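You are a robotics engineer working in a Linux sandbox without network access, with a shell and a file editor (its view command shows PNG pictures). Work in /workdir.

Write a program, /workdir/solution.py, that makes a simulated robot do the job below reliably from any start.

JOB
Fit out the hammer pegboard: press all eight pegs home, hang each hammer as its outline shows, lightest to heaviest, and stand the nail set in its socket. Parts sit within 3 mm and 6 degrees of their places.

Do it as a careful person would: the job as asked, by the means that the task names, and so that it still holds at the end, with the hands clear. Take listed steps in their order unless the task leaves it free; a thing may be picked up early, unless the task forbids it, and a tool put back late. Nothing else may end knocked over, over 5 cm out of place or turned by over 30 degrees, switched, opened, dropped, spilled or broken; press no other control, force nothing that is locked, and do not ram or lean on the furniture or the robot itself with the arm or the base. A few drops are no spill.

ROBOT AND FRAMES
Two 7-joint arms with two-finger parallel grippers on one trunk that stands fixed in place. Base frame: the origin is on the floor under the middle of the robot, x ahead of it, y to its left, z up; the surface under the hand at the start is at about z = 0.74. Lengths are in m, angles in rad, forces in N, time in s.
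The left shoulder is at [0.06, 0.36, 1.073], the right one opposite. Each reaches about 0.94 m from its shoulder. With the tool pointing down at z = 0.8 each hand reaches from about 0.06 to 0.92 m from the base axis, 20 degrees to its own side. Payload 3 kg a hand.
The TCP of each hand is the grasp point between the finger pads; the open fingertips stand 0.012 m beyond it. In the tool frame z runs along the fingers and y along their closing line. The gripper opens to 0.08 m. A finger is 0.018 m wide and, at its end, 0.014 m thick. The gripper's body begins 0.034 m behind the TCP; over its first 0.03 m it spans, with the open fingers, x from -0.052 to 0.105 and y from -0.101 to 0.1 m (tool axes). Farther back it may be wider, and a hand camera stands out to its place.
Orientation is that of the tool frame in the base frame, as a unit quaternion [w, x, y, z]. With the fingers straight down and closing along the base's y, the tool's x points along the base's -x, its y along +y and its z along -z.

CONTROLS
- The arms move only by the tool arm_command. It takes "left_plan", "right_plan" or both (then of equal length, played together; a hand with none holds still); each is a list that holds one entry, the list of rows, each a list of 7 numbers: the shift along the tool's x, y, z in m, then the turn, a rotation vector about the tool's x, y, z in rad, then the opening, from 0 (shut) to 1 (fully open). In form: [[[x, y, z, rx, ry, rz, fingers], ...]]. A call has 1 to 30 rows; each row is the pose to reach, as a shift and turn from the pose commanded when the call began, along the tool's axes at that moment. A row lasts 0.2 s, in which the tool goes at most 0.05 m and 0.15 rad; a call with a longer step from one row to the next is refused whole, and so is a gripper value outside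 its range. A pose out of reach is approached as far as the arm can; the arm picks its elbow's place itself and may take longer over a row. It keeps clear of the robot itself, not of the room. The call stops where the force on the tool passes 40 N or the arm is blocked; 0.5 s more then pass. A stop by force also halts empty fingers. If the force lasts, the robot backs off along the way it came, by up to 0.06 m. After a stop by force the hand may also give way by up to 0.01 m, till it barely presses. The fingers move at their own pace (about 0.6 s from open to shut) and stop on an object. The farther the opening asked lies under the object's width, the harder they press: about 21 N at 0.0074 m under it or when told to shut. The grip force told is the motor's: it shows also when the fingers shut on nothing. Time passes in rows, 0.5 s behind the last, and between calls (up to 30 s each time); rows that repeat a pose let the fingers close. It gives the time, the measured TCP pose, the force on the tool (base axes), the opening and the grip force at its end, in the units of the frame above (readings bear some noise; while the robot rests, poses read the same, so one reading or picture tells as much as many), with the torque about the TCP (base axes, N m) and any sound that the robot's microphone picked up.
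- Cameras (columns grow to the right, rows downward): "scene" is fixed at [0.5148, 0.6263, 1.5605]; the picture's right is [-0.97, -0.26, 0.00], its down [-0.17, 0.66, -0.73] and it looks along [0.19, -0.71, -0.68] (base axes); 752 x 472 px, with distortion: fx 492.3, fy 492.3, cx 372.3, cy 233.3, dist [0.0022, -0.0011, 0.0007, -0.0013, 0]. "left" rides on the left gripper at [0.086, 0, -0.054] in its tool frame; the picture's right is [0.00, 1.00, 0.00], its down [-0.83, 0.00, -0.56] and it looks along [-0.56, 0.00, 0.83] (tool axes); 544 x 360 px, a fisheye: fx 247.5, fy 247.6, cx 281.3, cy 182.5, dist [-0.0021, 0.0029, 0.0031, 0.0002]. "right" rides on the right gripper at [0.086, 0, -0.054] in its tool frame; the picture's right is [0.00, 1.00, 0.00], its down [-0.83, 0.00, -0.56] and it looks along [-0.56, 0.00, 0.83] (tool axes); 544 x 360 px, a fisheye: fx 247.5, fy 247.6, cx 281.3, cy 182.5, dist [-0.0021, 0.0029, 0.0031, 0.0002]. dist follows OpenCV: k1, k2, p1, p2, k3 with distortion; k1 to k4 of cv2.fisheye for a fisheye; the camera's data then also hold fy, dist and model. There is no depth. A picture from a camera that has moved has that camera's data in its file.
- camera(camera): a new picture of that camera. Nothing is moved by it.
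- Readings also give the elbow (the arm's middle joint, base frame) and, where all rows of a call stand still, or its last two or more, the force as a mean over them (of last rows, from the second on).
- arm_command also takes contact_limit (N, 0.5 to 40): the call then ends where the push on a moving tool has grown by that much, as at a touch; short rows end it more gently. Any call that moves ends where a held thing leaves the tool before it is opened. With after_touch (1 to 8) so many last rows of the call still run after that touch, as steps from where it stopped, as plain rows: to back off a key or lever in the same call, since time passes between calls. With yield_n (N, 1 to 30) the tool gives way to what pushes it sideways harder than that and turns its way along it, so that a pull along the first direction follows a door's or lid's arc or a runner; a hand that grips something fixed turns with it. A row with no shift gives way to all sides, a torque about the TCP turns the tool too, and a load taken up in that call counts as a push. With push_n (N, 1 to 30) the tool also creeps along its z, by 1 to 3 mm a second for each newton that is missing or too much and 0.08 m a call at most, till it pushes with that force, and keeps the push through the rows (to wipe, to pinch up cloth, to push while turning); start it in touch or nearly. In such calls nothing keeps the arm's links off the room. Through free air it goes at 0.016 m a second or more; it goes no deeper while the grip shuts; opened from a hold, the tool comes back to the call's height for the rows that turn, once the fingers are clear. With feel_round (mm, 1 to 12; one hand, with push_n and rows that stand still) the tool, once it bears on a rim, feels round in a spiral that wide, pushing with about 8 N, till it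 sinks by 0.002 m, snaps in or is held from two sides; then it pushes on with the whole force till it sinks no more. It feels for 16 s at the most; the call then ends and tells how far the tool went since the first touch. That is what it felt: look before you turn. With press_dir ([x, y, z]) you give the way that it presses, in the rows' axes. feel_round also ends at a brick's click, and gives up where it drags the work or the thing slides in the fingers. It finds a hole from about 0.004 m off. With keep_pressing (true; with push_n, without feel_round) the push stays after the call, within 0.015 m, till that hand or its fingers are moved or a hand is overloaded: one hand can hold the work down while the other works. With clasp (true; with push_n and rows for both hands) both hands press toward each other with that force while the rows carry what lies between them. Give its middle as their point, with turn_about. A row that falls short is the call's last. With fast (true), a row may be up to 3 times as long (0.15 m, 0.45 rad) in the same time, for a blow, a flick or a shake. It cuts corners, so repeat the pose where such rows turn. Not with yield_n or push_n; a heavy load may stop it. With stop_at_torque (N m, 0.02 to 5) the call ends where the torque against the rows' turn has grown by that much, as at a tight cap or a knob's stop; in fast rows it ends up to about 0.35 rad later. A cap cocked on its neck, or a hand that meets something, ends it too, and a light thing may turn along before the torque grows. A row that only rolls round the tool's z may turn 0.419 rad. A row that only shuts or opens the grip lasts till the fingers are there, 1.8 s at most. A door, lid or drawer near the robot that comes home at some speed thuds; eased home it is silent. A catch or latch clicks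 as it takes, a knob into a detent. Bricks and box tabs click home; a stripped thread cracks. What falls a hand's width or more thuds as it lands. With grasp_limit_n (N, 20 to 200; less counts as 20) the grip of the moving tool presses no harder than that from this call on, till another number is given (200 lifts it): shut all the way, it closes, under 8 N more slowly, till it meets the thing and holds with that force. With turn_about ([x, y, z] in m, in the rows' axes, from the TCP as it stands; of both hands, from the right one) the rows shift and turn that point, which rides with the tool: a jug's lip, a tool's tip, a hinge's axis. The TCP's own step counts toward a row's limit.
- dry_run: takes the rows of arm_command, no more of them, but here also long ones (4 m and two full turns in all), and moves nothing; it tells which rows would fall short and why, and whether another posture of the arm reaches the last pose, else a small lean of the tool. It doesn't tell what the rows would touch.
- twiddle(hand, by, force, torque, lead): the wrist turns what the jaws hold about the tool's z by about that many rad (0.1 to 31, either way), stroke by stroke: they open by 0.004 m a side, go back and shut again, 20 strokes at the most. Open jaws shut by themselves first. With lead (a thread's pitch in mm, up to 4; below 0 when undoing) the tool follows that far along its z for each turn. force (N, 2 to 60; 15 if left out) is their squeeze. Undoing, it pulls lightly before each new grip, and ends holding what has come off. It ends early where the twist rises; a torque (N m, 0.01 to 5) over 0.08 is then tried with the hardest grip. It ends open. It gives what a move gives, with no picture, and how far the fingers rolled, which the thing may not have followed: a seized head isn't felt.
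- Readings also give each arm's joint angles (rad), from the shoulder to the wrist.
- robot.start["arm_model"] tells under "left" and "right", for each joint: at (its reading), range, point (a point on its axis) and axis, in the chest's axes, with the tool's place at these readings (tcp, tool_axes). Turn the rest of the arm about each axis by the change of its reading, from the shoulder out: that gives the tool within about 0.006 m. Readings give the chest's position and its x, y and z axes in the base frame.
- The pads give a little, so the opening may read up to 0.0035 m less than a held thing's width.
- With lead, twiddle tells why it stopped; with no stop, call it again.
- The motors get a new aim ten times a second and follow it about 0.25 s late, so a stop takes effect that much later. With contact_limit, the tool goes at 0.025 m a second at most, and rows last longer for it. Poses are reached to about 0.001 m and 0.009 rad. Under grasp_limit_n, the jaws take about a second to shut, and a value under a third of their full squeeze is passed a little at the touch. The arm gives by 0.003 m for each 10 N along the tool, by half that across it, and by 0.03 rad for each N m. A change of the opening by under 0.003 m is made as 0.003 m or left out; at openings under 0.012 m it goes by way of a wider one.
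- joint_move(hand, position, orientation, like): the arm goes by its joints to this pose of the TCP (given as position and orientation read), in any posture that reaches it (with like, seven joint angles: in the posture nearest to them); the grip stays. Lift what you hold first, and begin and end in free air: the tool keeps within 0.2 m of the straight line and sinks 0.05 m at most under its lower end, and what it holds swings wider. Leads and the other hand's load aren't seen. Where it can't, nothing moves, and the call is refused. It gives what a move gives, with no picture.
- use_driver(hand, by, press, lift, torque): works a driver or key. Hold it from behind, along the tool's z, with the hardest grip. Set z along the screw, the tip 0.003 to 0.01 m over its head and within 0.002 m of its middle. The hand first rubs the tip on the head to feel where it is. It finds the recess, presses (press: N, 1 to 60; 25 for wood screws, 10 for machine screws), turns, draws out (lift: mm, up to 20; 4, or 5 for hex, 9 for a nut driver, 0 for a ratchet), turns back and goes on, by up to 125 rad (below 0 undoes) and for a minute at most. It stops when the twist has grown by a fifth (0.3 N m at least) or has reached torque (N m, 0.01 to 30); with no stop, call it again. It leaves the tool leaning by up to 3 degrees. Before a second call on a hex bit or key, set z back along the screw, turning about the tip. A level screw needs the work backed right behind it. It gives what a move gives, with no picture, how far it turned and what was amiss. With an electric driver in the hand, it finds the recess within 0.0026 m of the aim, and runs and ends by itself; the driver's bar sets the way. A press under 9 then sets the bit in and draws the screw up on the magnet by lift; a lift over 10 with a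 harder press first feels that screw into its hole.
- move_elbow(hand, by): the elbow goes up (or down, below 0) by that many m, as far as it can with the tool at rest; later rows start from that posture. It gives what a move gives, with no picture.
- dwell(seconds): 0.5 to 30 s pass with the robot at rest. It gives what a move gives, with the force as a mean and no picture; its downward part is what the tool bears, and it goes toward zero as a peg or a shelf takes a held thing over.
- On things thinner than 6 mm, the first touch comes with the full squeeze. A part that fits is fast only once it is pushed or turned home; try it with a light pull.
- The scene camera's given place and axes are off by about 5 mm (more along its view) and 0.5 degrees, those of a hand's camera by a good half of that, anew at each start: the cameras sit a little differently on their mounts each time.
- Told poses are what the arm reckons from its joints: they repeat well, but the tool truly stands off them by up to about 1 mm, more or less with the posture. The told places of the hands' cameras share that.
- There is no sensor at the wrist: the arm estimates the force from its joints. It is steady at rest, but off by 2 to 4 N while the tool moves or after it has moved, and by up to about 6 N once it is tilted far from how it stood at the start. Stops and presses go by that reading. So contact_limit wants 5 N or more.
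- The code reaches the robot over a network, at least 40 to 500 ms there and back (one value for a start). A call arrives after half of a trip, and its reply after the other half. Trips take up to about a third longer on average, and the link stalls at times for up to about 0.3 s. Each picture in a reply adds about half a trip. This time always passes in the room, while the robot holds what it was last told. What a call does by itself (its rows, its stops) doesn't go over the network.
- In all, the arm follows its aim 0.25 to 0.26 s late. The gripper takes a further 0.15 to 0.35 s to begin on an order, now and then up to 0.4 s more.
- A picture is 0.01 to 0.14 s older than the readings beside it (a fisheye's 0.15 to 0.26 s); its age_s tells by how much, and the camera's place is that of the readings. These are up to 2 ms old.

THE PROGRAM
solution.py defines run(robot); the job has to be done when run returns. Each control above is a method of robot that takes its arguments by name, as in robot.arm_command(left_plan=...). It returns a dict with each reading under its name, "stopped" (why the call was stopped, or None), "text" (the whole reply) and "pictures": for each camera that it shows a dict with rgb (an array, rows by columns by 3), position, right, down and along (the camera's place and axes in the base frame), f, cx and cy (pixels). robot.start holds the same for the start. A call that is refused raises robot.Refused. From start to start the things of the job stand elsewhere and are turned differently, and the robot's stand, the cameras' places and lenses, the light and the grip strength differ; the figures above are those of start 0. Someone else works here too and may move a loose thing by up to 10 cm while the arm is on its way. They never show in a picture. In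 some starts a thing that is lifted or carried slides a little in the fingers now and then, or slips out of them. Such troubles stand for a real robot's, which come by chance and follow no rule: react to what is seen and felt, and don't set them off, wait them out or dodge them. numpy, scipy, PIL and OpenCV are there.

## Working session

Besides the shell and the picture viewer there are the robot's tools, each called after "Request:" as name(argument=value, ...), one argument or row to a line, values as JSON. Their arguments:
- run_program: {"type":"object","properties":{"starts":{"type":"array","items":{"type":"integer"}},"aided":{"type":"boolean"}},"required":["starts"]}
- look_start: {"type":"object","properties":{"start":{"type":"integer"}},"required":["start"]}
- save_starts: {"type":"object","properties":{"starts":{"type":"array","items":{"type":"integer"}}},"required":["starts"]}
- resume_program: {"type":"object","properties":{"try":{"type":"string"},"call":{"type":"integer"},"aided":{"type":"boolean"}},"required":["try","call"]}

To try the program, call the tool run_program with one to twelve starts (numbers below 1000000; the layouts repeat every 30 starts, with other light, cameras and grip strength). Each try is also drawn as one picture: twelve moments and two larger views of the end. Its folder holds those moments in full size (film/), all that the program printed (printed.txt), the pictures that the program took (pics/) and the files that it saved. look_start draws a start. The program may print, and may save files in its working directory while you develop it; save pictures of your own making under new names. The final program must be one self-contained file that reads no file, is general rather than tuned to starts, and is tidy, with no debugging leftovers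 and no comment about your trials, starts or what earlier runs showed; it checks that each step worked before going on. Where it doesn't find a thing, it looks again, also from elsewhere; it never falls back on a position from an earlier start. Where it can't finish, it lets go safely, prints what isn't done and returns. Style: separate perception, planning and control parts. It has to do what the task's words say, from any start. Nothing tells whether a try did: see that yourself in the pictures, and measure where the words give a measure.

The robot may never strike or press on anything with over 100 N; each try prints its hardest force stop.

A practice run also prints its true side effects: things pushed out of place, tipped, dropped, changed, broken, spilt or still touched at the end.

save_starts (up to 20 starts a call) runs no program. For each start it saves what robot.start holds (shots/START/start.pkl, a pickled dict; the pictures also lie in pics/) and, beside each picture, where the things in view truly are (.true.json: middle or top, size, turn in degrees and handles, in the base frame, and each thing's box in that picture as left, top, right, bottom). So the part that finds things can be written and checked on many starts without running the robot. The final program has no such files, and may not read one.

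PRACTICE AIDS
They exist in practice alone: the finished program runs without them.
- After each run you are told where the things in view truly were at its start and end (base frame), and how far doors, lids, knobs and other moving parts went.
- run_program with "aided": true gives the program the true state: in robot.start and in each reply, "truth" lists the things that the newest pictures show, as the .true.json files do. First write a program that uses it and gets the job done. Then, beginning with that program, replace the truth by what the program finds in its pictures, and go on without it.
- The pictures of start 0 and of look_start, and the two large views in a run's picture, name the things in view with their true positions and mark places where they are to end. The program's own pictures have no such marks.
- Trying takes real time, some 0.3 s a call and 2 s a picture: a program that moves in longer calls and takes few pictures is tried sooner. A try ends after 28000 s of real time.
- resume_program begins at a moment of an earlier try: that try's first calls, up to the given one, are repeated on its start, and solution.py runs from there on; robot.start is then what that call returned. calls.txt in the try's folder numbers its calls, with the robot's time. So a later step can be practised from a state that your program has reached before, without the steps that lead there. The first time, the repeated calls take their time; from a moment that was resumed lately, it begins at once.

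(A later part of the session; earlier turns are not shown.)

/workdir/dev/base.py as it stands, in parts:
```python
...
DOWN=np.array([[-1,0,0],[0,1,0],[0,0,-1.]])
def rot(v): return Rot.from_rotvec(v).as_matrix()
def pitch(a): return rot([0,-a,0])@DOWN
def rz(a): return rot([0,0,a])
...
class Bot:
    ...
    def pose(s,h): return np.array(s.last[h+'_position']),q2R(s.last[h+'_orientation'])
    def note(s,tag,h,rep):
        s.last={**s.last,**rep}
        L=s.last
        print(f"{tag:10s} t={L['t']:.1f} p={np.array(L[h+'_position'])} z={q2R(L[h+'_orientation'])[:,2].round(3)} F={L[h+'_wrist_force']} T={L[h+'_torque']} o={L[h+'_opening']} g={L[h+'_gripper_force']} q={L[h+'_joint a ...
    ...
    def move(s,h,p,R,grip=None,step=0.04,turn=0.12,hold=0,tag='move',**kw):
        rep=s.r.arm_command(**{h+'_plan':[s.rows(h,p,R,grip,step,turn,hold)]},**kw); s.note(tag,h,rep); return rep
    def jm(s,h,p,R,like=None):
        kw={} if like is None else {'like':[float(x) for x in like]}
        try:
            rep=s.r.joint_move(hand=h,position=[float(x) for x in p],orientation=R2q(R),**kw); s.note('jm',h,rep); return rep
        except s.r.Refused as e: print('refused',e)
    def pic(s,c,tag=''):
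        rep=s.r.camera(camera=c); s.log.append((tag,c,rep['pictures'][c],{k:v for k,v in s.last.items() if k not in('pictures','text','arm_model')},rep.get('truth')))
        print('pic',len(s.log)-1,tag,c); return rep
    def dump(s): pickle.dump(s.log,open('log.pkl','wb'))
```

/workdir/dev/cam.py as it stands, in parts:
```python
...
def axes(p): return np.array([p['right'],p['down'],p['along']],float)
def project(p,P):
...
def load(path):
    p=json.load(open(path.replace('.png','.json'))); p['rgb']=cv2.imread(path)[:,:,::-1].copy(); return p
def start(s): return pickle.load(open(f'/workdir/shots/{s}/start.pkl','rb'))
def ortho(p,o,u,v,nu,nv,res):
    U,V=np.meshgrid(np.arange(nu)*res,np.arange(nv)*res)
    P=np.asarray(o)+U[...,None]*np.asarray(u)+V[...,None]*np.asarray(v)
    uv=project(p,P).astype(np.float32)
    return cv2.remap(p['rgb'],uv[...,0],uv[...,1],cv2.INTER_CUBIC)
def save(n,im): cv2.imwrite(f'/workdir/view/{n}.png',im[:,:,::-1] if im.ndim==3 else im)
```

```bash
cd /workdir/dev; cat > ba1.py <<'EOF'
from cam import *
from scipy.optimize import least_squares
from scipy.ndimage import map_coordinates
from scipy.spatial.transform import Rotation as Rot
np.set_printoptions(precision=4,suppress=True,linewidth=200)
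L=pickle.load(open('../runs/004_start0/log.pkl','rb'))
H0=np.array([[0.868,0.22-u*0.0005,1.1-v*0.0005] for u,v in [(120,180),(205,180),(344,184),(440,192),(626,192),(725,179),(878,210),(971,210)]])
def corr(p,x):
    A=axes(p); q=dict(p); q['position']=np.array(p['position'])+x[:3]@A
    A2=Rot.from_rotvec(x[3:6]).as_matrix().T@A; q['right'],q['down'],q['along']=A2; return q
def fit_hole(p,c):
    g=p['rgb'][:,:,0].astype(float); c=c.copy()
    ang=np.linspace(0,2*np.pi,48,endpoint=False); D=np.stack([0*ang,np.cos(ang),np.sin(ang)],1); rs=np.arange(0.002,0.010,0.0001)
    for it in range(4):
        uv=project(p,c+D[:,None]*rs[None,:,None]); v=map_coordinates(g,[uv[...,1],uv[...,0]],order=3,mode='nearest')
        d=np.gradient(cv2.GaussianBlur(v,(0,1),3),axis=1); k=d.argmax(1); pts=c+D*rs[k][:,None]
        r=least_squares(lambda x:np.hypot(pts[:,1]-x[0],pts[:,2]-x[1])-x[2],[c[1],c[2],0.0057],loss='cauchy',f_scale=0.0002)
        c[1:]=r.x[:2]
    return project(p,c),r.x[2],np.median(np.abs(r.fun))
obs=[]
for i in [0,1,2,3,4,5,12,14,15,16,17,18,19]:
    p=L[i][2]
    for j,h in enumerate(H0):
        uv=project(p,h); d=h-p['position']
        if not(30<uv[0]<510 and 10<uv[1]<350) or d[0]/np.linalg.norm(d)<0.55: continue
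        uv,r,e=fit_hole(p,h)
        if e<0.0003: obs.append((i,j,uv,r))
print(len(obs),np.median([o[3] for o in obs]))
def res(x):
    H=x[6:].reshape(-1,3)
    return np.concatenate([project(corr(L[i][2],x),H[j])-uv for i,j,uv,r in obs]+[x[:3]/0.003*0.3,x[3:6]/0.005*0.3])
r=least_squares(res,np.r_[np.zeros(6),H0.ravel()],loss='soft_l1',f_scale=0.5,x_scale=1e-3)
print(r.x[:6]); print(r.x[6:].reshape(-1,3)); 
for (i,j,uv,rr),e in zip(obs,r.fun[:-6].reshape(-1,2)): print(i,j,e.round(2),round(rr,4),end=' | ')
print(np.sqrt(np.diag(np.linalg.inv(r.jac.T@r.jac)))[:9]*0.3)
EOF
python3 ba1.py
```

```text
71 0.0059173214949362705
[-0.0022 -0.0039  0.0052  0.0011  0.0038  0.0037]
[[ 0.8691  0.1536  1.0062]
 [ 0.8697  0.1134  1.0063]
 [ 0.8699  0.0445  1.0042]
 [ 0.8701 -0.0024  0.9998]
 [ 0.8705 -0.0943  0.9995]
 [ 0.8707 -0.1428  1.0059]
 [ 0.8712 -0.2193  0.9902]
 [ 0.8717 -0.2652  0.9903]]
0 0 [-1.25  0.17] 0.0054 | 0 1 [-0.68  0.27] 0.0054 | 0 2 [-0.61  0.26] 0.0054 | 0 3 [-0.51  0.25] 0.0056 | 0 4 [-0.17 -0.05] 0.0056 | 0 5 [0.49 0.04] 0.0052 | 0 6 [0.09 0.13] 0.0053 | 0 7 [0.52 0.28] 0.0055 | 1 2 [-0.03 -0.49] 0.0056 | 1 3 [ 0.08 -0.61] 0.0057 | 1 4 [ 0.48 -0.4 ] 0.0057 | 1 5 [ 1.25 -0.4 ] 0.0057 | 1 6 [ 1.44 -0.11] 0.0057 | 1 7 [1.46 0.2 ] 0.0057 | 2 4 [ 0.82 -0.36] 0.0059 | 2 5 [ 1.79 -0.6 ] 0.0059 | 2 6 [ 2.66 -0.23] 0.006 | 2 7 [2.97 0.02] 0.006 | 3 2 [1.75 0.2 ] 0.0059 | 3 3 [2.01 0.14] 0.0059 | 3 4 [2.55 0.21] 0.006 | 3 5 [2.97 0.15] 0.0059 | 3 6 [1.8  0.33] 0.0058 | 3 7 [1.42 0.4 ] 0.0059 | 4 0 [ 1.33 -0.26] 0.0059 | 4 1 [ 2.86 -0.26] 0.0059 | 4 2 [ 3.04 -0.34] 0.006 | 4 3 [ 2.84 -0.34] 0.006 | 4 4 [ 1.52 -0.06] 0.0059 | 4 5 [1.31 0.01] 0.0059 | 4 6 [0.4  0.28] 0.0058 | 5 0 [-0.72  0.19] 0.0057 | 5 1 [-0.09 -0.01] 0.0057 | 5 2 [ 0.01 -0.08] 0.0058 | 5 3 [ 0.15 -0.04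] 0.0058 | 5 4 [0.29 0.11] 0.0059 | 5 5 [0.85 0.13] 0.0058 | 5 6 [0.72 0.32] 0.0058 | 5 7 [0.68 0.52] 0.0057 | 12 2 [-1.    0.01] 0.0057 | 12 3 [-0.9 -0. ] 0.0058 | 12 4 [-0.94 -0.14] 0.0059 | 12 5 [-0.38 -0.45] 0.0059 | 12 6 [-0.68 -0.58] 0.0058 | 12 7 [-0.88 -0.51] 0.0059 | 14 4 [-1.05 -0.12] 0.0061 | 14 5 [-0.28 -0.33] 0.0061 | 14 6 [-0.28 -0.51] 0.0061 | 14 7 [-0.61 -0.6 ] 0.0061 | 15 2 [-0.11  0.01] 0.0061 | 15 3 [ 0.2  -0.06] 0.0061 | 15 4 [ 0.14 -0.  ] 0.0061 | 15 5 [-0.12 -0.01] 0.006 | 15 6 [-1.33 -0.2 ] 0.006 | 15 7 [-1.4  -0.09] 0.0059 | 16 1 [-0.3 -0. ] 0.0062 | 16 2 [-0.46  0.01] 0.0061 | 16 3 [-0.74 -0.17] 0.0061 | 16 4 [-1.75 -0.09] 0.006 | 16 5 [-1.64 -0.08] 0.006 | 17 3 [-1.35  0.59] 0.006 | 17 4 [-1.37  0.52] 0.006 | 17 5 [-0.99  0.2 ] 0.0061 | 17 6 [-1.25  0.05] 0.006 | 17 7 [-1.11 -0.12] 0.006 | 18 5 [-0.23  0.31] 0.006 | 18 6 [0.37 0.27] 0.0061 | 18 7 [0.37 0.07] 0.0061 | 19 5 [-1.67  0.89] 0.006 | 19 6 [-1.25  0.97] 0.0061 | 19 7 [-0.87  0.84] 0.0061 | [0.0034 0.0004 0.0003 0.001  0.0008 0.0005 0.0017 0.0039 0.0005]
```

```bash
cd /workdir; cat > dev/e2.py <<'EOF'
def run(robot):
    b=Bot(robot); h='right'
    b.move(h,(0.55,-0.14,1.0),DOWN)
    Rl=rz(-np.pi/2)@pitch(0.98)
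    b.move('left',(0.55,0.1,1.2),rz(-np.pi/2)@DOWN)
    b.move('left',(0.55,0.06,1.08),Rl)
    b.pic('left','side')
    b.move(h,(0.55,-0.14,1.0),DOWN@rz(np.pi/2),turn=0.14)
    b.move('left',(0.55,-0.04,1.1),rz(-np.pi/2)@pitch(0.75))
    b.pic('left','front open')
    b.move(h,(0.55,-0.14,1.0),DOWN@rz(np.pi/2),grip=0,hold=4)
    b.pic('left','front shut'); b.pic('right','shut')
    b.move('left',(0.5,0.25,1.2),DOWN)
    b.move(h,(0.622,-0.089,0.9),DOWN,grip=0.45,turn=0.14)
    for z in [0.822,0.812,0.803,0.795,0.788]:
        b.move(h,(0.622,-0.089,z),DOWN,step=0.02,contact_limit=10)
        b.move(h,(0.622,-0.089,z),DOWN,grip=0,hold=5,tag='shut')
        b.pic(h,f'grip{z}')
        b.move(h,(0.622,-0.089,z),DOWN,grip=0.45,hold=3)
    b.move(h,(0.622,-0.089,0.77),DOWN,step=0.005,contact_limit=6,tag='palm')
    b.dump()
EOF
cat dev/base.py dev/e2.py > solution.py
```

```text
(no output)
```

Request:
run_program(
  starts=[0],
  aided=true,
)

```text
start 0: the program ran to its end; ended at 55 s after 33 calls; force stops 0; side effects: hb peg1 is still touched; picture: runs/005_start0/film.png
truly, at the start (base frame, m): yellow tack hammer middle [0.656, -0.193, 0.748], turned -102.0 degrees; green curved claw hammer middle [0.729, -0.333, 0.751], turned -87.0 degrees; black straight claw hammer middle [0.695, 0.205, 0.752], turned -90.0 degrees; white cross peen hammer middle [0.75, 0.038, 0.753], turned -85.0 degrees; nail set middle [0.684, -0.434, 0.756], turned -90.0 degrees; hammer peg middle [0.622, -0.041, 0.782], turned -90.0 degrees; hammer peg middle [0.622, -0.089, 0.782], turned -90.0 degrees; hammer peg middle [0.664, -0.041, 0.782], turned -90.0 degrees; hammer peg middle [0.664, -0.089, 0.782], turned -90.0 degrees; hammer peg middle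 [0.706, -0.041, 0.782], turned -90.0 degrees; hammer peg middle [0.706, -0.089, 0.782], turned -90.0 degrees; hammer peg middle [0.748, -0.041, 0.782], turned -90.0 degrees; hammer peg middle [0.748, -0.089, 0.782], turned -90.0 degrees
truly, at the end (base frame, m): yellow tack hammer middle [0.656, -0.193, 0.748], turned -102.0 degrees; green curved claw hammer middle [0.729, -0.333, 0.751], turned -87.0 degrees; black straight claw hammer middle [0.695, 0.205, 0.752], turned -90.0 degrees; white cross peen hammer middle [0.75, 0.038, 0.753], turned -85.0 degrees; nail set middle [0.684, -0.434, 0.756], turned -90.0 degrees; hammer peg middle [0.622, -0.039, 0.783], turned -94.0 degrees; hammer peg middle [0.622, -0.089, 0.782], turned -89.0 degrees; hammer peg middle [0.664, -0.041, 0.782], turned -90.0 degrees; hammer peg middle [0.664, -0.089, 0.782], turned -90.0 degrees; hammer peg middle [0.706, -0.041, 0.782], turned -90.0 degrees; hammer peg middle [0.706, -0.089, 0.782], turned -90.0 degrees; hammer peg middle [0.748, -0.041, 0.782], turned -90.0 degrees; hammer peg middle [0.748, -0.089, 0.782], turned -90.0 degrees
, -0.09] o=0.017 g=20.7 q=[0.199, 0.623, 0.255, 1.922, -0.26, 0.627, 0.623] stop=None pics=[]
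pic 5 grip0.812 right
move       t=37.7 p=[ 0.6216 -0.0884  0.8114] z=[-0.006 -0.006 -1.   ] F=[1.3, 1.1, 0.2] T=[-0.04, 0.11, -0.13] o=0.036 g=0.0 q=[0.197, 0.628, 0.258, 1.913, -0.258, 0.639, 0.613] stop=None pics=[]
move       t=38.9 p=[ 0.6225 -0.0895  0.8036] z=[ 0.002  0.008 -1.   ] F=[0.7, -0.7, 1.1] T=[0.07, 0.06, -0.08] o=0.036 g=0.0 q=[0.195, 0.642, 0.255, 1.916, -0.258, 0.609, 0.616] stop=None pics=[]
shut       t=40.9 p=[ 0.6223 -0.0883  0.8032] z=[ 0.006 -0.002 -1.   ] F=[1.0, -0.8, 1.0] T=[0.07, 0.05, -0.08] o=0.0172 g=21.2 q=[0.206, 0.644, 0.248, 1.915, -0.265, 0.613, 0.627] stop=None pics=[]
pic 6 grip0.803 right
move       t=43.1 p=[ 0.6216 -0.0896  0.8023] z=[-0.004 -0.006 -1.   ] F=[-0.1, 0.4, 0.4] T=[-0.06, -0.08, -0.06] o=0.0362 g=0.0 q=[0.201, 0.646, 0.251, 1.911, -0.265, 0.621, 0.614] stop=None pics=[]
move       t=44.2 p=[ 0.622  -0.0885  0.7951] z=[ 0.     0.006 -1.   ] F=[1.8, 0.8, 0.7] T=[-0.11, 0.14, 0.04] o=0.0362 g=0.1 q=[0.202, 0.661, 0.25, 1.911, -0.264, 0.599, 0.62] stop=None pics=[]
shut       t=46.3 p=[ 0.6219 -0.0895  0.7953] z=[ 0.002  0.    -1.   ] F=[0.7, 1.4, 1.0] T=[-0.04, 0.07, 0.04] o=0.0096 g=21.1 q=[0.206, 0.66, 0.244, 1.911, -0.267, 0.6, 0.623] stop=None pics=[]
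pic 7 grip0.795 right
move       t=48.4 p=[ 0.6219 -0.0895  0.7953] z=[ 0.002  0.    -1.   ] F=[1.1, 0.5, 0.9] T=[-0.1, 0.07, 0.04] o=0.0364 g=0.0 q=[0.206, 0.66, 0.244, 1.911, -0.269, 0.6, 0.623] stop=None pics=[]
move       t=49.6 p=[ 0.6222 -0.0889  0.7876] z=[-0.006 -0.004 -1.   ] F=[1.2, -0.5, 1.5] T=[0.0, 0.12, 0.05] o=0.0364 g=0.1 q=[0.209, 0.679, 0.241, 1.899, -0.269, 0.602, 0.623] stop=None pics=[]
shut       t=51.6 p=[ 0.6219 -0.089   0.7875] z=[ 0.002  0.    -1.   ] F=[1.1, -0.1, 1.4] T=[0.0, 0.16, -0.04] o=0.0096 g=21.4 q=[0.211, 0.677, 0.239, 1.906, -0.272, 0.588, 0.627] stop=None pics=[]
pic 8 grip0.788 right
move       t=53.8 p=[ 0.622  -0.0889  0.7885] z=[ 0.002  0.    -1.   ] F=[0.1, 0.1, 1.1] T=[0.0, 0.09, -0.05] o=0.0364 g=0.1 q=[0.211, 0.674, 0.239, 1.906, -0.272, 0.59, 0.627] stop=None pics=[]
palm       t=55.2 p=[ 0.622  -0.089   0.7841] z=[ 0.002  0.002 -1.   ] F=[0.6, 0.1, 1.1] T=[0.01, 0.02, 0.02] o=0.0364 g=0.0 q=[0.213, 0.684, 0.237, 1.904, -0.272, 0.583, 0.627] stop=stopped in row 3 (right hand): the force on the tool changed by as much as was asked; the commanded pose now lies on the row's line, as far along as the tool got pics=[]
```

```bash
cd /workdir; cut -c1-250 runs/005_start0/printed.txt | head -24
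cd dev; python3 -c "
from cam import *
L=pickle.load(open('../runs/005_start0/log.pkl','rb'))
up=lambda im,f:cv2.resize(im,None,fx=f,fy=f,interpolation=cv2.INTER_CUBIC)
ims=[cv2.rotate(l[2]['rgb'],cv2.ROTATE_180) for l in L]
save('a',np.vstack([np.hstack(ims[i*3:i*3+3]) for i in range(3)]))
o=[]
for i in range(3):
    P=np.array(L[i][3]['right_position'])
    im=ortho(L[i][2],P+(-0.13,0,0.2),(1,0,0),(0,0,-1),520,460,0.0005)
    for k in range(-12,13,2): cv2.line(im,(260+k*20,0),(260+k*20,8),(255,255,0))
    for k in range(0,21,2): cv2.line(im,(0,400-k*20),(8,400-k*20),(255,255,0))
    cv2.circle(im,(260,400),2,(255,0,0),-1); o.append(im)
save('b',np.hstack(o))
"
```

```text
move       t=1.9 p=[ 0.5498 -0.1393  0.9995] z=[ 0.    -0.004 -1.   ] F=[0.6, 0.1, 1.2] T=[-0.01, 0.13, -0.04] o=0.08 g=0.1 q=[0.194, 0.054, 0.232, 2.199, -0.021, 0.892, 0.435] stop=None pics=[]
move       t=5.5 p=[0.5497 0.099  1.2002] z=[-0.001  0.001 -1.   ] F=[-2.5, 1.7, 0.5] T=[-0.06, -0.24, 0.13] o=0.08 g=0.0 q=[0.421, -0.023, 0.068, 1.763, 0.0, 1.405, -1.084] stop=None pics=[]
move       t=8.2 p=[0.55   0.0605 1.0795] z=[ 0.006 -0.832 -0.555] F=[0.7, 0.9, 3.7] T=[0.29, 0.06, 0.01] o=0.08 g=0.1 q=[0.403, -0.01, -0.058, 2.227, 1.237, 0.972, -2.007] stop=None pics=[]
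pic 0 side left
move       t=11.9 p=[ 0.5505 -0.1402  1.0003] z=[-0.003  0.    -1.   ] F=[0.6, 0.1, 1.2] T=[0.0, 0.05, 0.17] o=0.08 g=0.0 q=[0.232, 0.054, 0.19, 2.197, -0.012, 0.894, 2.009] stop=None pics=[]
move       t=13.4 p=[ 0.5494 -0.0397  1.1002] z=[-0.005 -0.682 -0.732] F=[0.6, 1.5, 1.9] T=[0.13, 0.08, -0.05] o=0.08 g=0.1 q=[0.518, 0.08, 0.058, 2.035, 0.918, 0.803, -1.585] stop=None pics=[]
pic 1 front open left
move       t=15.8 p=[ 0.5504 -0.1399  1.0003] z=[-0.003 -0.    -1.   ] F=[1.6, 0.1, -0.1] T=[0.04, 0.11, 0.14] o=0.0 g=16.1 q=[0.23, 0.054, 0.192, 2.197, -0.012, 0.894, 1.997] stop=None pics=[]
pic 2 front shut left
pic 3 shut right
move       t=20.8 p=[0.5003 0.2503 1.2008] z=[ 0.004  0.    -1.   ] F=[-0.1, 0.1, -0.8] T=[0.03, -0.14, -0.02] o=0.08 g=0.1 q=[0.129, -0.342, 0.098, 2.1, 0.031, 1.379, 0.218] stop=None pics=[]
move       t=24.1 p=[ 0.6219 -0.0894  0.8997] z=[ 0.002  0.002 -1.   ] F=[0.1, 1.0, 0.0] T=[-0.11, -0.01, -0.01] o=0.036 g=0.1 q=[0.15, 0.459, 0.316, 1.93, -0.195, 0.78, 0.578] stop=None pics=[]
move       t=28.0 p=[ 0.6222 -0.0886  0.8227] z=[ 0.002  0.004 -1.   ] F=[0.1, 0.6, 1.3] T=[0.0, -0.04, -0.09] o=0.036 g=0.0 q=[0.188, 0.606, 0.267, 1.923, -0.251, 0.642, 0.609] stop=None pics=[]
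shut       t=30.1 p=[ 0.6221 -0.0887  0.8212] z=[ 0.004 -0.002 -1.   ] F=[0.6, 0.7, 0.8] T=[0.01, 0.0, -0.01] o=0.0168 g=21.7 q=[0.194, 0.607, 0.262, 1.922, -0.255, 0.642, 0.62] stop=None pics=[]
pic 4 grip0.822 right
move       t=32.2 p=[ 0.6224 -0.0887  0.8223] z=[-0.006 -0.006 -1.   ] F=[1.0, -0.2, 0.6] T=[0.06, 0.07, 0.03] o=0.0358 g=0.0 q=[0.192, 0.607, 0.265, 1.915, -0.251, 0.656, 0.616] stop=None pics=[]
move       t=33.5 p=[ 0.622  -0.0894  0.8116] z=[ 0.002  0.008 -1.   ] F=[0.7, 0.3, 0.9] T=[-0.06, 0.11, -0.05] o=0.0358 g=0.1 q=[0.19, 0.625, 0.264, 1.922, -0.255, 0.621, 0.607] stop=None pics=[]
shut       t=35.5 p=[ 0.6217 -0.0893  0.8127] z=[ 0.004 -0.002 -1.   ] F=[0.2, 0.5, 1.1] T=[-0.03, 0.01, -0.09] o=0.017 g=20.7 q=[0.199, 0.623, 0.255, 1.922, -0.26, 0.627, 0.623] stop=None pics=[]
pic 5 grip0.812 right
move       t=37.7 p=[ 0.6216 -0.0884  0.8114] z=[-0.006 -0.006 -1.   ] F=[1.3, 1.1, 0.2] T=[-0.04, 0.11, -0.13] o=0.036 g=0.0 q=[0.197, 0.628, 0.258, 1.913, -0.258, 0.639, 0.613] stop=None pics=[]
move       t=38.9 p=[ 0.6225 -0.0895  0.8036] z=[ 0.002  0.008 -1.   ] F=[0.7, -0.7, 1.1] T=[0.07, 0.06, -0.08] o=0.036 g=0.0 q=[0.195, 0.642, 0.255, 1.916, -0.258, 0.609, 0.616] stop=None pics=[]
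shut       t=40.9 p=[ 0.6223 -0.0883  0.8032] z=[ 0.006 -0.002 -1.   ] F=[1.0, -0.8, 1.0] T=[0.07, 0.05, -0.08] o=0.0172 g=21.2 q=[0.206, 0.644, 0.248, 1.915, -0.265, 0.613, 0.627] stop=None pics=[]
pic 6 grip0.803 right
move       t=43.1 p=[ 0.6216 -0.0896  0.8023] z=[-0.004 -0.006 -1.   ] F=[-0.1, 0.4, 0.4] T=[-0.06, -0.08, -0.06] o=0.0362 g=0.0 q=[0.201, 0.646, 0.251, 1.911, -0.265, 0.621, 0.614] stop=None pics=[]
```

View /workdir/view/a.png

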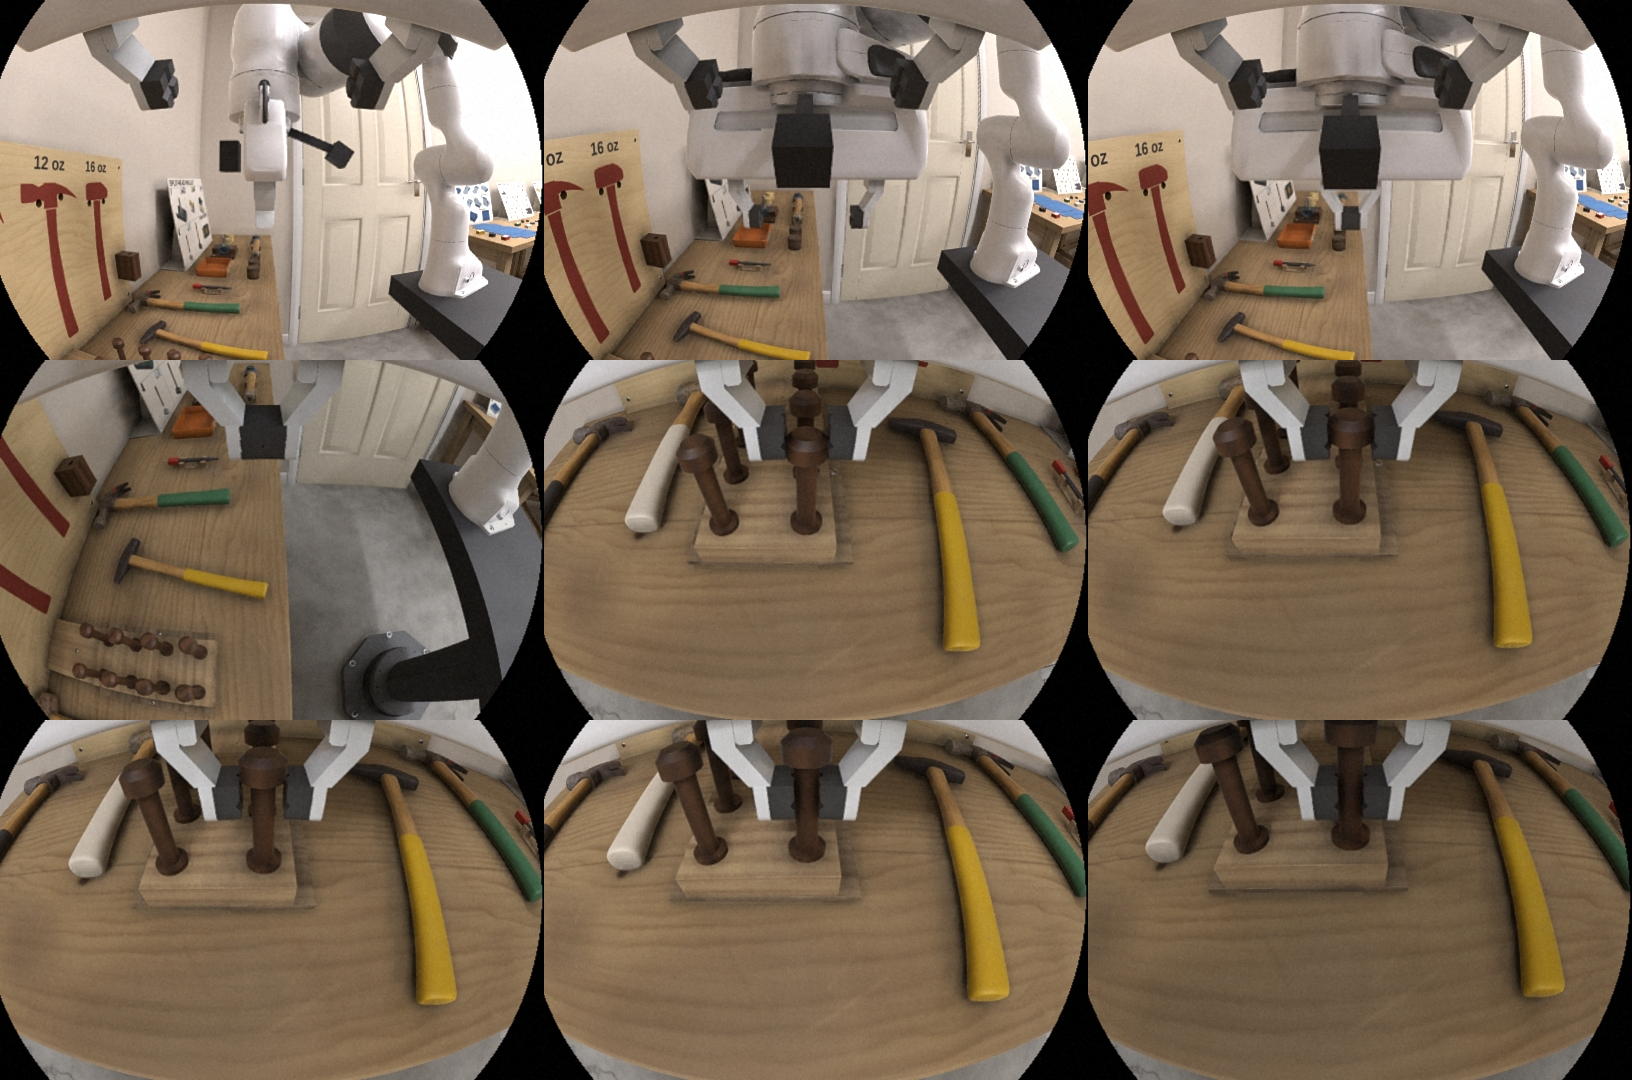

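View /workdir/view/b.png

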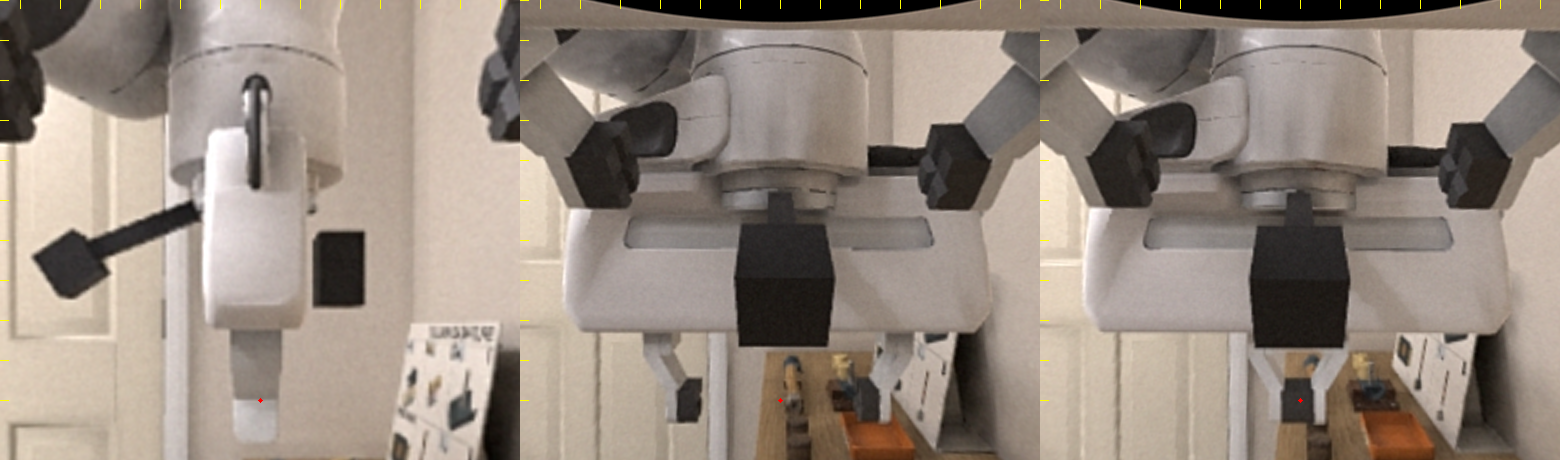

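```bash
cd /workdir/dev; cat > kinb.py <<'EOF'
class Kinematics:
    def __init__(self, model, chest):
        self.zero = np.array(model["at"])
        self.low, self.high = np.array(model["range"]).T
        self.points = np.array(model["point"]) + chest
        self.axes = np.array(model["axis"]); self.axes /= np.linalg.norm(self.axes, axis=1, keepdims=True)
        self.tcp = np.array(model["tcp"]) + chest
        self.tool = Rot.from_matrix(np.array(model["tool_axes"]).T).as_matrix()
    def forward(self, q):
        n = len(q); R = np.tile(np.eye(3), (n, 1, 1)); t = np.zeros((n, 3)); P = []; A = []
        for i, (p, k) in enumerate(zip(self.points, self.axes)):
            P.append(R @ p + t); A.append(R @ k)
            K = np.cross(np.eye(3), k); a = (q[:, i] - self.zero[i])[:, None, None]
            R = R @ (np.eye(3) + np.sin(a) * K + (1 - np.cos(a)) * (K @ K))
            t = P[-1] - R @ p
        return R @ self.tcp + t, R @ self.tool, np.stack(P, 1), np.stack(A, 1)
    def margin(self, q): return np.minimum(q - self.low, self.high - q)
    def solve(self, p, R, q, steps=60, relax=0.15):
        q = np.array(q, float)
        for i in range(steps + 1):
            pp, RR, P, A = self.forward(q)
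            e = np.hstack([p - pp, 0.3 * Rot.from_matrix(R @ RR.transpose(0, 2, 1), ).as_rotvec()])
            if i == steps: break
            J = np.concatenate([np.cross(A, pp[:, None] - P), 0.3 * A], 2).transpose(0, 2, 1)
            g = np.exp(-(q - self.low) / 0.25) - np.exp(-(self.high - q) / 0.25)
            g *= relax * 4 * (i < steps - 8)
            Jt = J.transpose(0, 2, 1)
            dq = g + (Jt @ np.linalg.solve(J @ Jt + 1e-5 * np.eye(6), e[..., None] - J @ g[..., None]))[..., 0]
            dq *= np.minimum(1, 0.35 / (np.abs(dq).max(1, keepdims=True) + 1e-9))
            q = np.clip(q + dq, self.low, self.high)
        return q, np.linalg.norm(e, axis=1) < 1e-3
EOF
cat > t1.py <<'EOF'
exec(open('base.py').read()); exec(open('kinb.py').read())
from cam import start
np.set_printoptions(precision=2)
m=start(0)['arm_model']; K=Kinematics(m['right'],np.array([0,0,1.073])); rng=np.random.default_rng(0)
def best(p,R,n=60):
    s=rng.uniform(K.low,K.high,(n,7)); s[:,0]=rng.uniform(-1.2,1.4,n); s[:,1]=rng.uniform(0.2,1.4,n); s[:,2]=-s[:,0]; s[:,3]=1.6
    q,ok=K.solve(np.tile(p,(n,1)),np.tile(R,(n,1,1)),s)
    _,_,P,A=K.forward(q); ok&=(P[:,3,2]>1.0)&(q[:,1]>0)
    if not ok.any(): return None
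    q=q[ok]; return q[K.margin(q).min(1).argmax()]
if __name__=='__main__':
  for roll in (0,np.pi):
   for xb in (0.868,0.918):
    print('roll',roll,'xb',xb)
    for up in (0,0.15,0.26,0.5):
        row=[]
        for y in (-0.36,-0.29,-0.24,-0.19,-0.1,0,0.05,0.1,0.15,0.2):
            q=best(np.array([xb-0.02,y,0.955]),pitch(np.pi/2+up)@rz(roll))
            row.append('   --      ' if q is None else f'{K.margin(q).min():.2f}({q[4]:+.1f}) ')
        print(' up',up,''.join(row))
EOF
time python3 t1.py
```

```text
roll 0 xb 0.868
 up 0 0.00(+2.9) 0.05(-2.8) 0.14(-2.7) 0.26(-2.6) 0.54(-2.3) 0.29(-1.9) 0.03(-1.7)    --         --         --      
 up 0.15 0.16(-2.7) 0.24(-2.6) 0.31(-2.6) 0.39(-2.5) 0.56(-2.3) 0.36(-2.0) 0.16(-1.8)    --         --         --      
 up 0.26 0.27(-2.6) 0.34(-2.5) 0.39(-2.5) 0.46(-2.4) 0.54(-2.3) 0.37(-2.0) 0.21(-1.9)    --         --         --      
 up 0.5 0.42(-2.4) 0.47(-2.4) 0.49(-2.4) 0.50(-2.3) 0.49(-2.2) 0.38(-2.1) 0.23(-2.0)    --         --         --      
roll 0 xb 0.918
 up 0 0.02(+2.8) 0.07(-2.8) 0.18(-2.7) 0.31(-2.5) 0.48(-2.2) 0.00(-1.7)    --         --         --         --      
 up 0.15 0.18(-2.7) 0.26(-2.6) 0.33(-2.5) 0.43(-2.4) 0.47(-2.2) 0.15(-1.9)    --         --         --         --      
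 up 0.26 0.28(-2.6) 0.35(-2.5) 0.41(-2.5) 0.47(-2.4) 0.46(-2.2) 0.20(-2.0)    --         --         --         --      
 up 0.5 0.38(-2.5) 0.41(-2.4) 0.42(-2.4) 0.43(-2.3) 0.39(-2.2) 0.20(-2.1)    --         --         --         --      
roll 3.141592653589793 xb 0.868
 up 0    --      0.05(-2.8) 0.14(-2.7) 0.25(-2.6) 0.49(-2.4) 0.69(-2.2) 0.67(-2.2) 0.54(-2.1)    --         --      
 up 0.15 0.16(+2.7) 0.23(-2.6) 0.30(-2.6) 0.38(-2.5) 0.54(-2.3) 0.65(-2.2) 0.60(-2.2) 0.48(-2.1)    --         --      
 up 0.26 0.27(+2.6) 0.33(-2.5) 0.39(-2.5) 0.45(-2.4) 0.57(-2.3) 0.60(-2.2) 0.55(-2.2) 0.43(-2.1)    --         --      
 up 0.5 0.41(+2.4) 0.47(-2.4) 0.50(-2.4) 0.52(-2.3) 0.53(-2.3) 0.48(-2.2) 0.41(-2.2) 0.20(-2.5)    --         --      
roll 3.141592653589793 xb 0.918
 up 0    --      0.07(-2.8) 0.17(-2.7) 0.30(-2.6) 0.55(-2.3) 0.55(-2.1) 0.35(-2.1)    --         --         --      
 up 0.15 0.18(+2.7) 0.25(-2.6) 0.32(-2.5) 0.41(-2.5) 0.55(-2.3) 0.49(-2.2) 0.28(-2.3)    --         --         --      
 up 0.26 0.28(+2.6) 0.34(-2.5) 0.40(-2.5) 0.46(-2.4) 0.53(-2.3) 0.45(-2.2)    --         --         --         --      
 up 0.5 0.39(-2.5) 0.42(-2.4) 0.45(-2.4) 0.45(-2.3) 0.43(-2.3) 0.29(-2.3)    --         --         --         --      
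real	0m13.469s
user	0m13.103s
sys	0m0.369s
```

```bash
cd /workdir; cat > dev/e3.py <<'EOF'
rng=np.random.default_rng(0)
def best(K,p,R,flip,n=40):
    s=rng.uniform(K.low,K.high,(n,7)); s[:,0]=rng.uniform(0,1.2,n); s[:,1]=rng.uniform(0.2,1.2,n); s[:,2]=-s[:,0]*0.6; s[:,3]=1.6; s[:,4]=-2.4 if flip else 0; s[:,5]=0.7
    q,ok=K.solve(np.tile(p,(n,1)),np.tile(R,(n,1,1)),s,steps=40)
    _,_,P,A=K.forward(q); ok&=(P[:,3,2]>1.05)&(q[:,1]>-0.5)&((q[:,4]<-1.5) if flip else (np.abs(q[:,4])<1.2))
    q=q[ok]; return q[K.margin(q).min(1).argmax()]
def near(rep,name,p):
    c=[t for t in rep['truth'] if name in t['name']]
    if not c: return None
    t=min(c,key=lambda t:np.linalg.norm(np.array(t['centre'])-p)); return t['centre'],t['yaw'],t['tilt'],t['foot_top_z']
def peg(b,K,h,xy,hole,r1,r2,tau=0.0,d=0.026,probe=False):
    T=rot([0,tau,0]); R=DOWN@rz(r1)@T; P=np.array([*xy,0.818-d])
    b.jm(h,P+[0,0,0.1],R,best(K,P+[0,0,0.1],R,False))
    b.move(h,P+[0,0,0.05],R,grip=0.34); b.pic(h,'prepick')
    b.move(h,P,R,step=0.015); b.move(h,P,R,grip=0,hold=5,tag='shut'); b.pic(h,'gripped')
    b.move(h,P+[0,0,0.03],R,step=0.01); b.move(h,(0.62,P[1],1.0),R); b.pic(h,'held')
    R=pitch(np.pi/2)@rz(r2)@T; H=np.array(hole); X=np.array([1.,0,0]); L=0.072-d
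    b.jm(h,H-X*0.2,R,best(K,H-X*0.2,R,True)); b.pic(h,'far')
    b.move(h,H-X*(L+0.008),R); rep=b.pic(h,'pre'); print(near(rep,'peg',H))
    rep=b.move(h,H-X*(L-0.02),R,step=0.002,contact_limit=6,tag='touch'); print(near(b.pic(h,'touch'),'peg',H))
    p,_=b.pose(h)
    rep=b.r.arm_command(**{h+'_plan':[[[0,0,0,0,0,0,0]]*3]},push_n=15,feel_round=5,press_dir=[float(v) for v in T.T@[0,0,1]]); b.note('feel',h,rep); print(rep['text'][:300].split('\nleft')[0], '...',rep['text'][-400:])
    print(near(b.pic(h,'felt'),'peg',H))
    for k in range(6):
        rep=b.r.arm_command(**{h+'_plan':[[[*map(float,T.T@[0,0,0.003]),0,0,0,0]]]}); b.note('push',h,rep); print(near(rep,'peg',H) if rep.get('truth') else '',[l for l in rep['text'].split('\n') if 'sound' in l or 'click' in l])
        if rep['stopped'] or rep[h+'_wrist_force'][0]<-28: break
    print(near(b.pic(h,'pushed'),'peg',H))
    p,_=b.pose(h)
    b.move(h,p-X*0.002,R,grip=0.33,hold=3); b.move(h,p-X*0.06,R,step=0.015); print(near(b.pic(h,'released'),'peg',H))
    b.move(h,H-X*0.2,R)
def run(robot):
    b=Bot(robot); K={h:Kinematics(robot.start['arm_model'][h],np.array(robot.start['chest position'])) for h in('left','right')}
    b.move('left',(0.35,0.5,1.2),DOWN)
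    h='right'
    peg(b,K[h],h,(0.622,-0.089),(0.869,-0.1425,1.009),0.8,0.0)
    peg(b,K[h],h,(0.622,-0.041),(0.869,-0.094,1.003),0.8,0.8)
    peg(b,K[h],h,(0.664,-0.089),(0.869,-0.265,0.993),0.8,0.0,tau=-0.2)
    b.dump()
EOF
cat dev/base.py dev/kinb.py dev/e3.py > solution.py; python3 -c "
exec(open('dev/base.py').read())
print((DOWN@rot([0,-0.2,0]))[:,2],(pitch(np.pi/2)@rot([0,-0.2,0]))[:,2])"
```

```text
[ 0.1987  0.     -0.9801] [0.9801 0.     0.1987]
```

Request:
run_program(
  starts=[0],
  aided=true,
)

```text
start 0: the program crashed; ended at 115 s after 71 calls; force stops 0; side effects: hb peg4 is still touched; picture: runs/006_start0/film.png
truly, at the start (base frame, m): yellow tack hammer middle [0.656, -0.193, 0.748], turned -102.0 degrees; green curved claw hammer middle [0.729, -0.333, 0.751], turned -87.0 degrees; black straight claw hammer middle [0.695, 0.205, 0.752], turned -90.0 degrees; white cross peen hammer middle [0.75, 0.038, 0.753], turned -85.0 degrees; nail set middle [0.684, -0.434, 0.756], turned -90.0 degrees; hammer peg middle [0.622, -0.041, 0.782], turned -90.0 degrees; hammer peg middle [0.622, -0.089, 0.782], turned -90.0 degrees; hammer peg middle [0.664, -0.041, 0.782], turned -90.0 degrees; hammer peg middle [0.664, -0.089, 0.782], turned -90.0 degrees; hammer peg middle [0.706, -0.041, 0.782], turned -90.0 degrees; hammer peg middle [0.706, -0.089, 0.782], turned -90.0 degrees; hammer peg middle [0.748, -0.041, 0.782], turned -90.0 degrees; hammer peg middle [0.748, -0.089, 0.782], turned -90.0 degrees
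truly, at the end (base frame, m): yellow tack hammer middle [0.656, -0.193, 0.748], turned -102.0 degrees; green curved claw hammer middle [0.729, -0.333, 0.751], turned -87.0 degrees; black straight claw hammer middle [0.695, 0.205, 0.752], turned -90.0 degrees; white cross peen hammer middle [0.75, 0.038, 0.753], turned -85.0 degrees; nail set middle [0.684, -0.434, 0.756], turned -90.0 degrees; hammer peg middle [0.848, -0.093, 1.001], turned -91.0 degrees; hammer peg middle [0.847, -0.144, 1.006], turned -90.0 degrees; hammer peg middle [0.664, -0.041, 0.782], turned -90.0 degrees; hammer peg middle [0.773, -0.222, 0.993], turned -82.0 degrees; hammer peg middle [0.706, -0.041, 0.782], turned -90.0 degrees; hammer peg middle [0.706, -0.089, 0.782], turned -90.0 degrees; hammer peg middle [0.748, -0.041, 0.782], turned -90.0 degrees; hammer peg middle [0.748, -0.089, 0.782], turned -90.0 degrees; worn face middle [0.583, -0.55, 0.757], turned -90.0 degrees
147 -0.979] F=[0.2, 1.0, 0.5] T=[-0.11, 0.06, -0.07] o=0.0264 g=0.1 q=[1.129, 0.691, -0.752, 1.813, 0.367, 0.768, 1.052] stop=None pics=[]
move       t=101.5 p=[ 0.6644 -0.0877  0.842 ] z=[ 0.138 -0.14  -0.981] F=[0.7, 0.6, 0.5] T=[-0.09, -0.01, -0.05] o=0.0264 g=0.0 q=[1.075, 0.773, -0.681, 1.801, 0.419, 0.689, 1.033] stop=None pics=[]
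pic 18 prepick right
move       t=103.6 p=[ 0.6639 -0.0897  0.7922] z=[ 0.137 -0.141 -0.981] F=[1.0, 1.7, 0.7] T=[-0.23, 0.05, -0.01] o=0.0264 g=0.1 q=[1.026, 0.86, -0.618, 1.78, 0.459, 0.62, 1.03] stop=None pics=[]
shut       t=105.7 p=[ 0.6639 -0.0888  0.792 ] z=[ 0.138 -0.138 -0.981] F=[1.9, 0.5, 1.4] T=[-0.15, 0.01, 0.02] o=0.0096 g=20.7 q=[1.026, 0.859, -0.616, 1.782, 0.457, 0.616, 1.023] stop=None pics=[]
pic 19 gripped right
move       t=107.8 p=[ 0.6638 -0.0888  0.8212] z=[ 0.137 -0.149 -0.979] F=[1.0, 0.8, 1.0] T=[-0.09, 0.05, -0.07] o=0.0096 g=20.9 q=[1.058, 0.808, -0.654, 1.798, 0.422, 0.658, 1.045] stop=None pics=[]
move       t=109.6 p=[ 0.6199 -0.0897  0.9999] z=[ 0.138 -0.144 -0.98 ] F=[1.5, 0.9, 0.7] T=[-0.28, 0.25, -0.08] o=0.0096 g=20.9 q=[1.342, 0.415, -0.927, 1.929, 0.175, 0.901, 1.157] stop=None pics=[]
pic 20 held right
refused it found no way there; nothing moved
pic 21 far right
move       t=114.3 p=[ 0.764  -0.2188  0.9956] z=[ 0.968 -0.161 -0.191] F=[1.9, -2.5, 2.7] T=[-0.09, 0.47, 0.18] o=0.0096 g=21.0 q=[1.309, 1.36, -1.34, 2.089, 0.042, -0.572, 1.443] stop=None pics=[]
pic 22 pre right
([0.773, -0.222, 0.993], -82.0, 69, [0.968, 1.018])
Traceback (most recent call last):
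  File "solution.py", line 102, in run
    peg(b,K[h],h,(0.664,-0.089),(0.869,-0.265,0.993),0.8,0.0,tau=-0.2)
    ~~~^^^^^^^^^^^^^^^^^^^^^^^^^^^^^^^^^^^^^^^^^^^^^^^^^^^^^^^^^^^^^^^
  File "solution.py", line 85, in peg
    rep=b.move(h,H-X*(L-0.02),R,step=0.002,contact_limit=6,tag='touch'); print(near(b.pic(h,'touch'),'peg',H))
  File "solution.py", line 25, in move
    rep=s.r.arm_command(**{h+'_plan':[s.rows(h,p,R,grip,step,turn,hold)]},**kw); s.note(tag,h,rep); return rep
Refused: the rows must be a list of 1 to 30 entries
```

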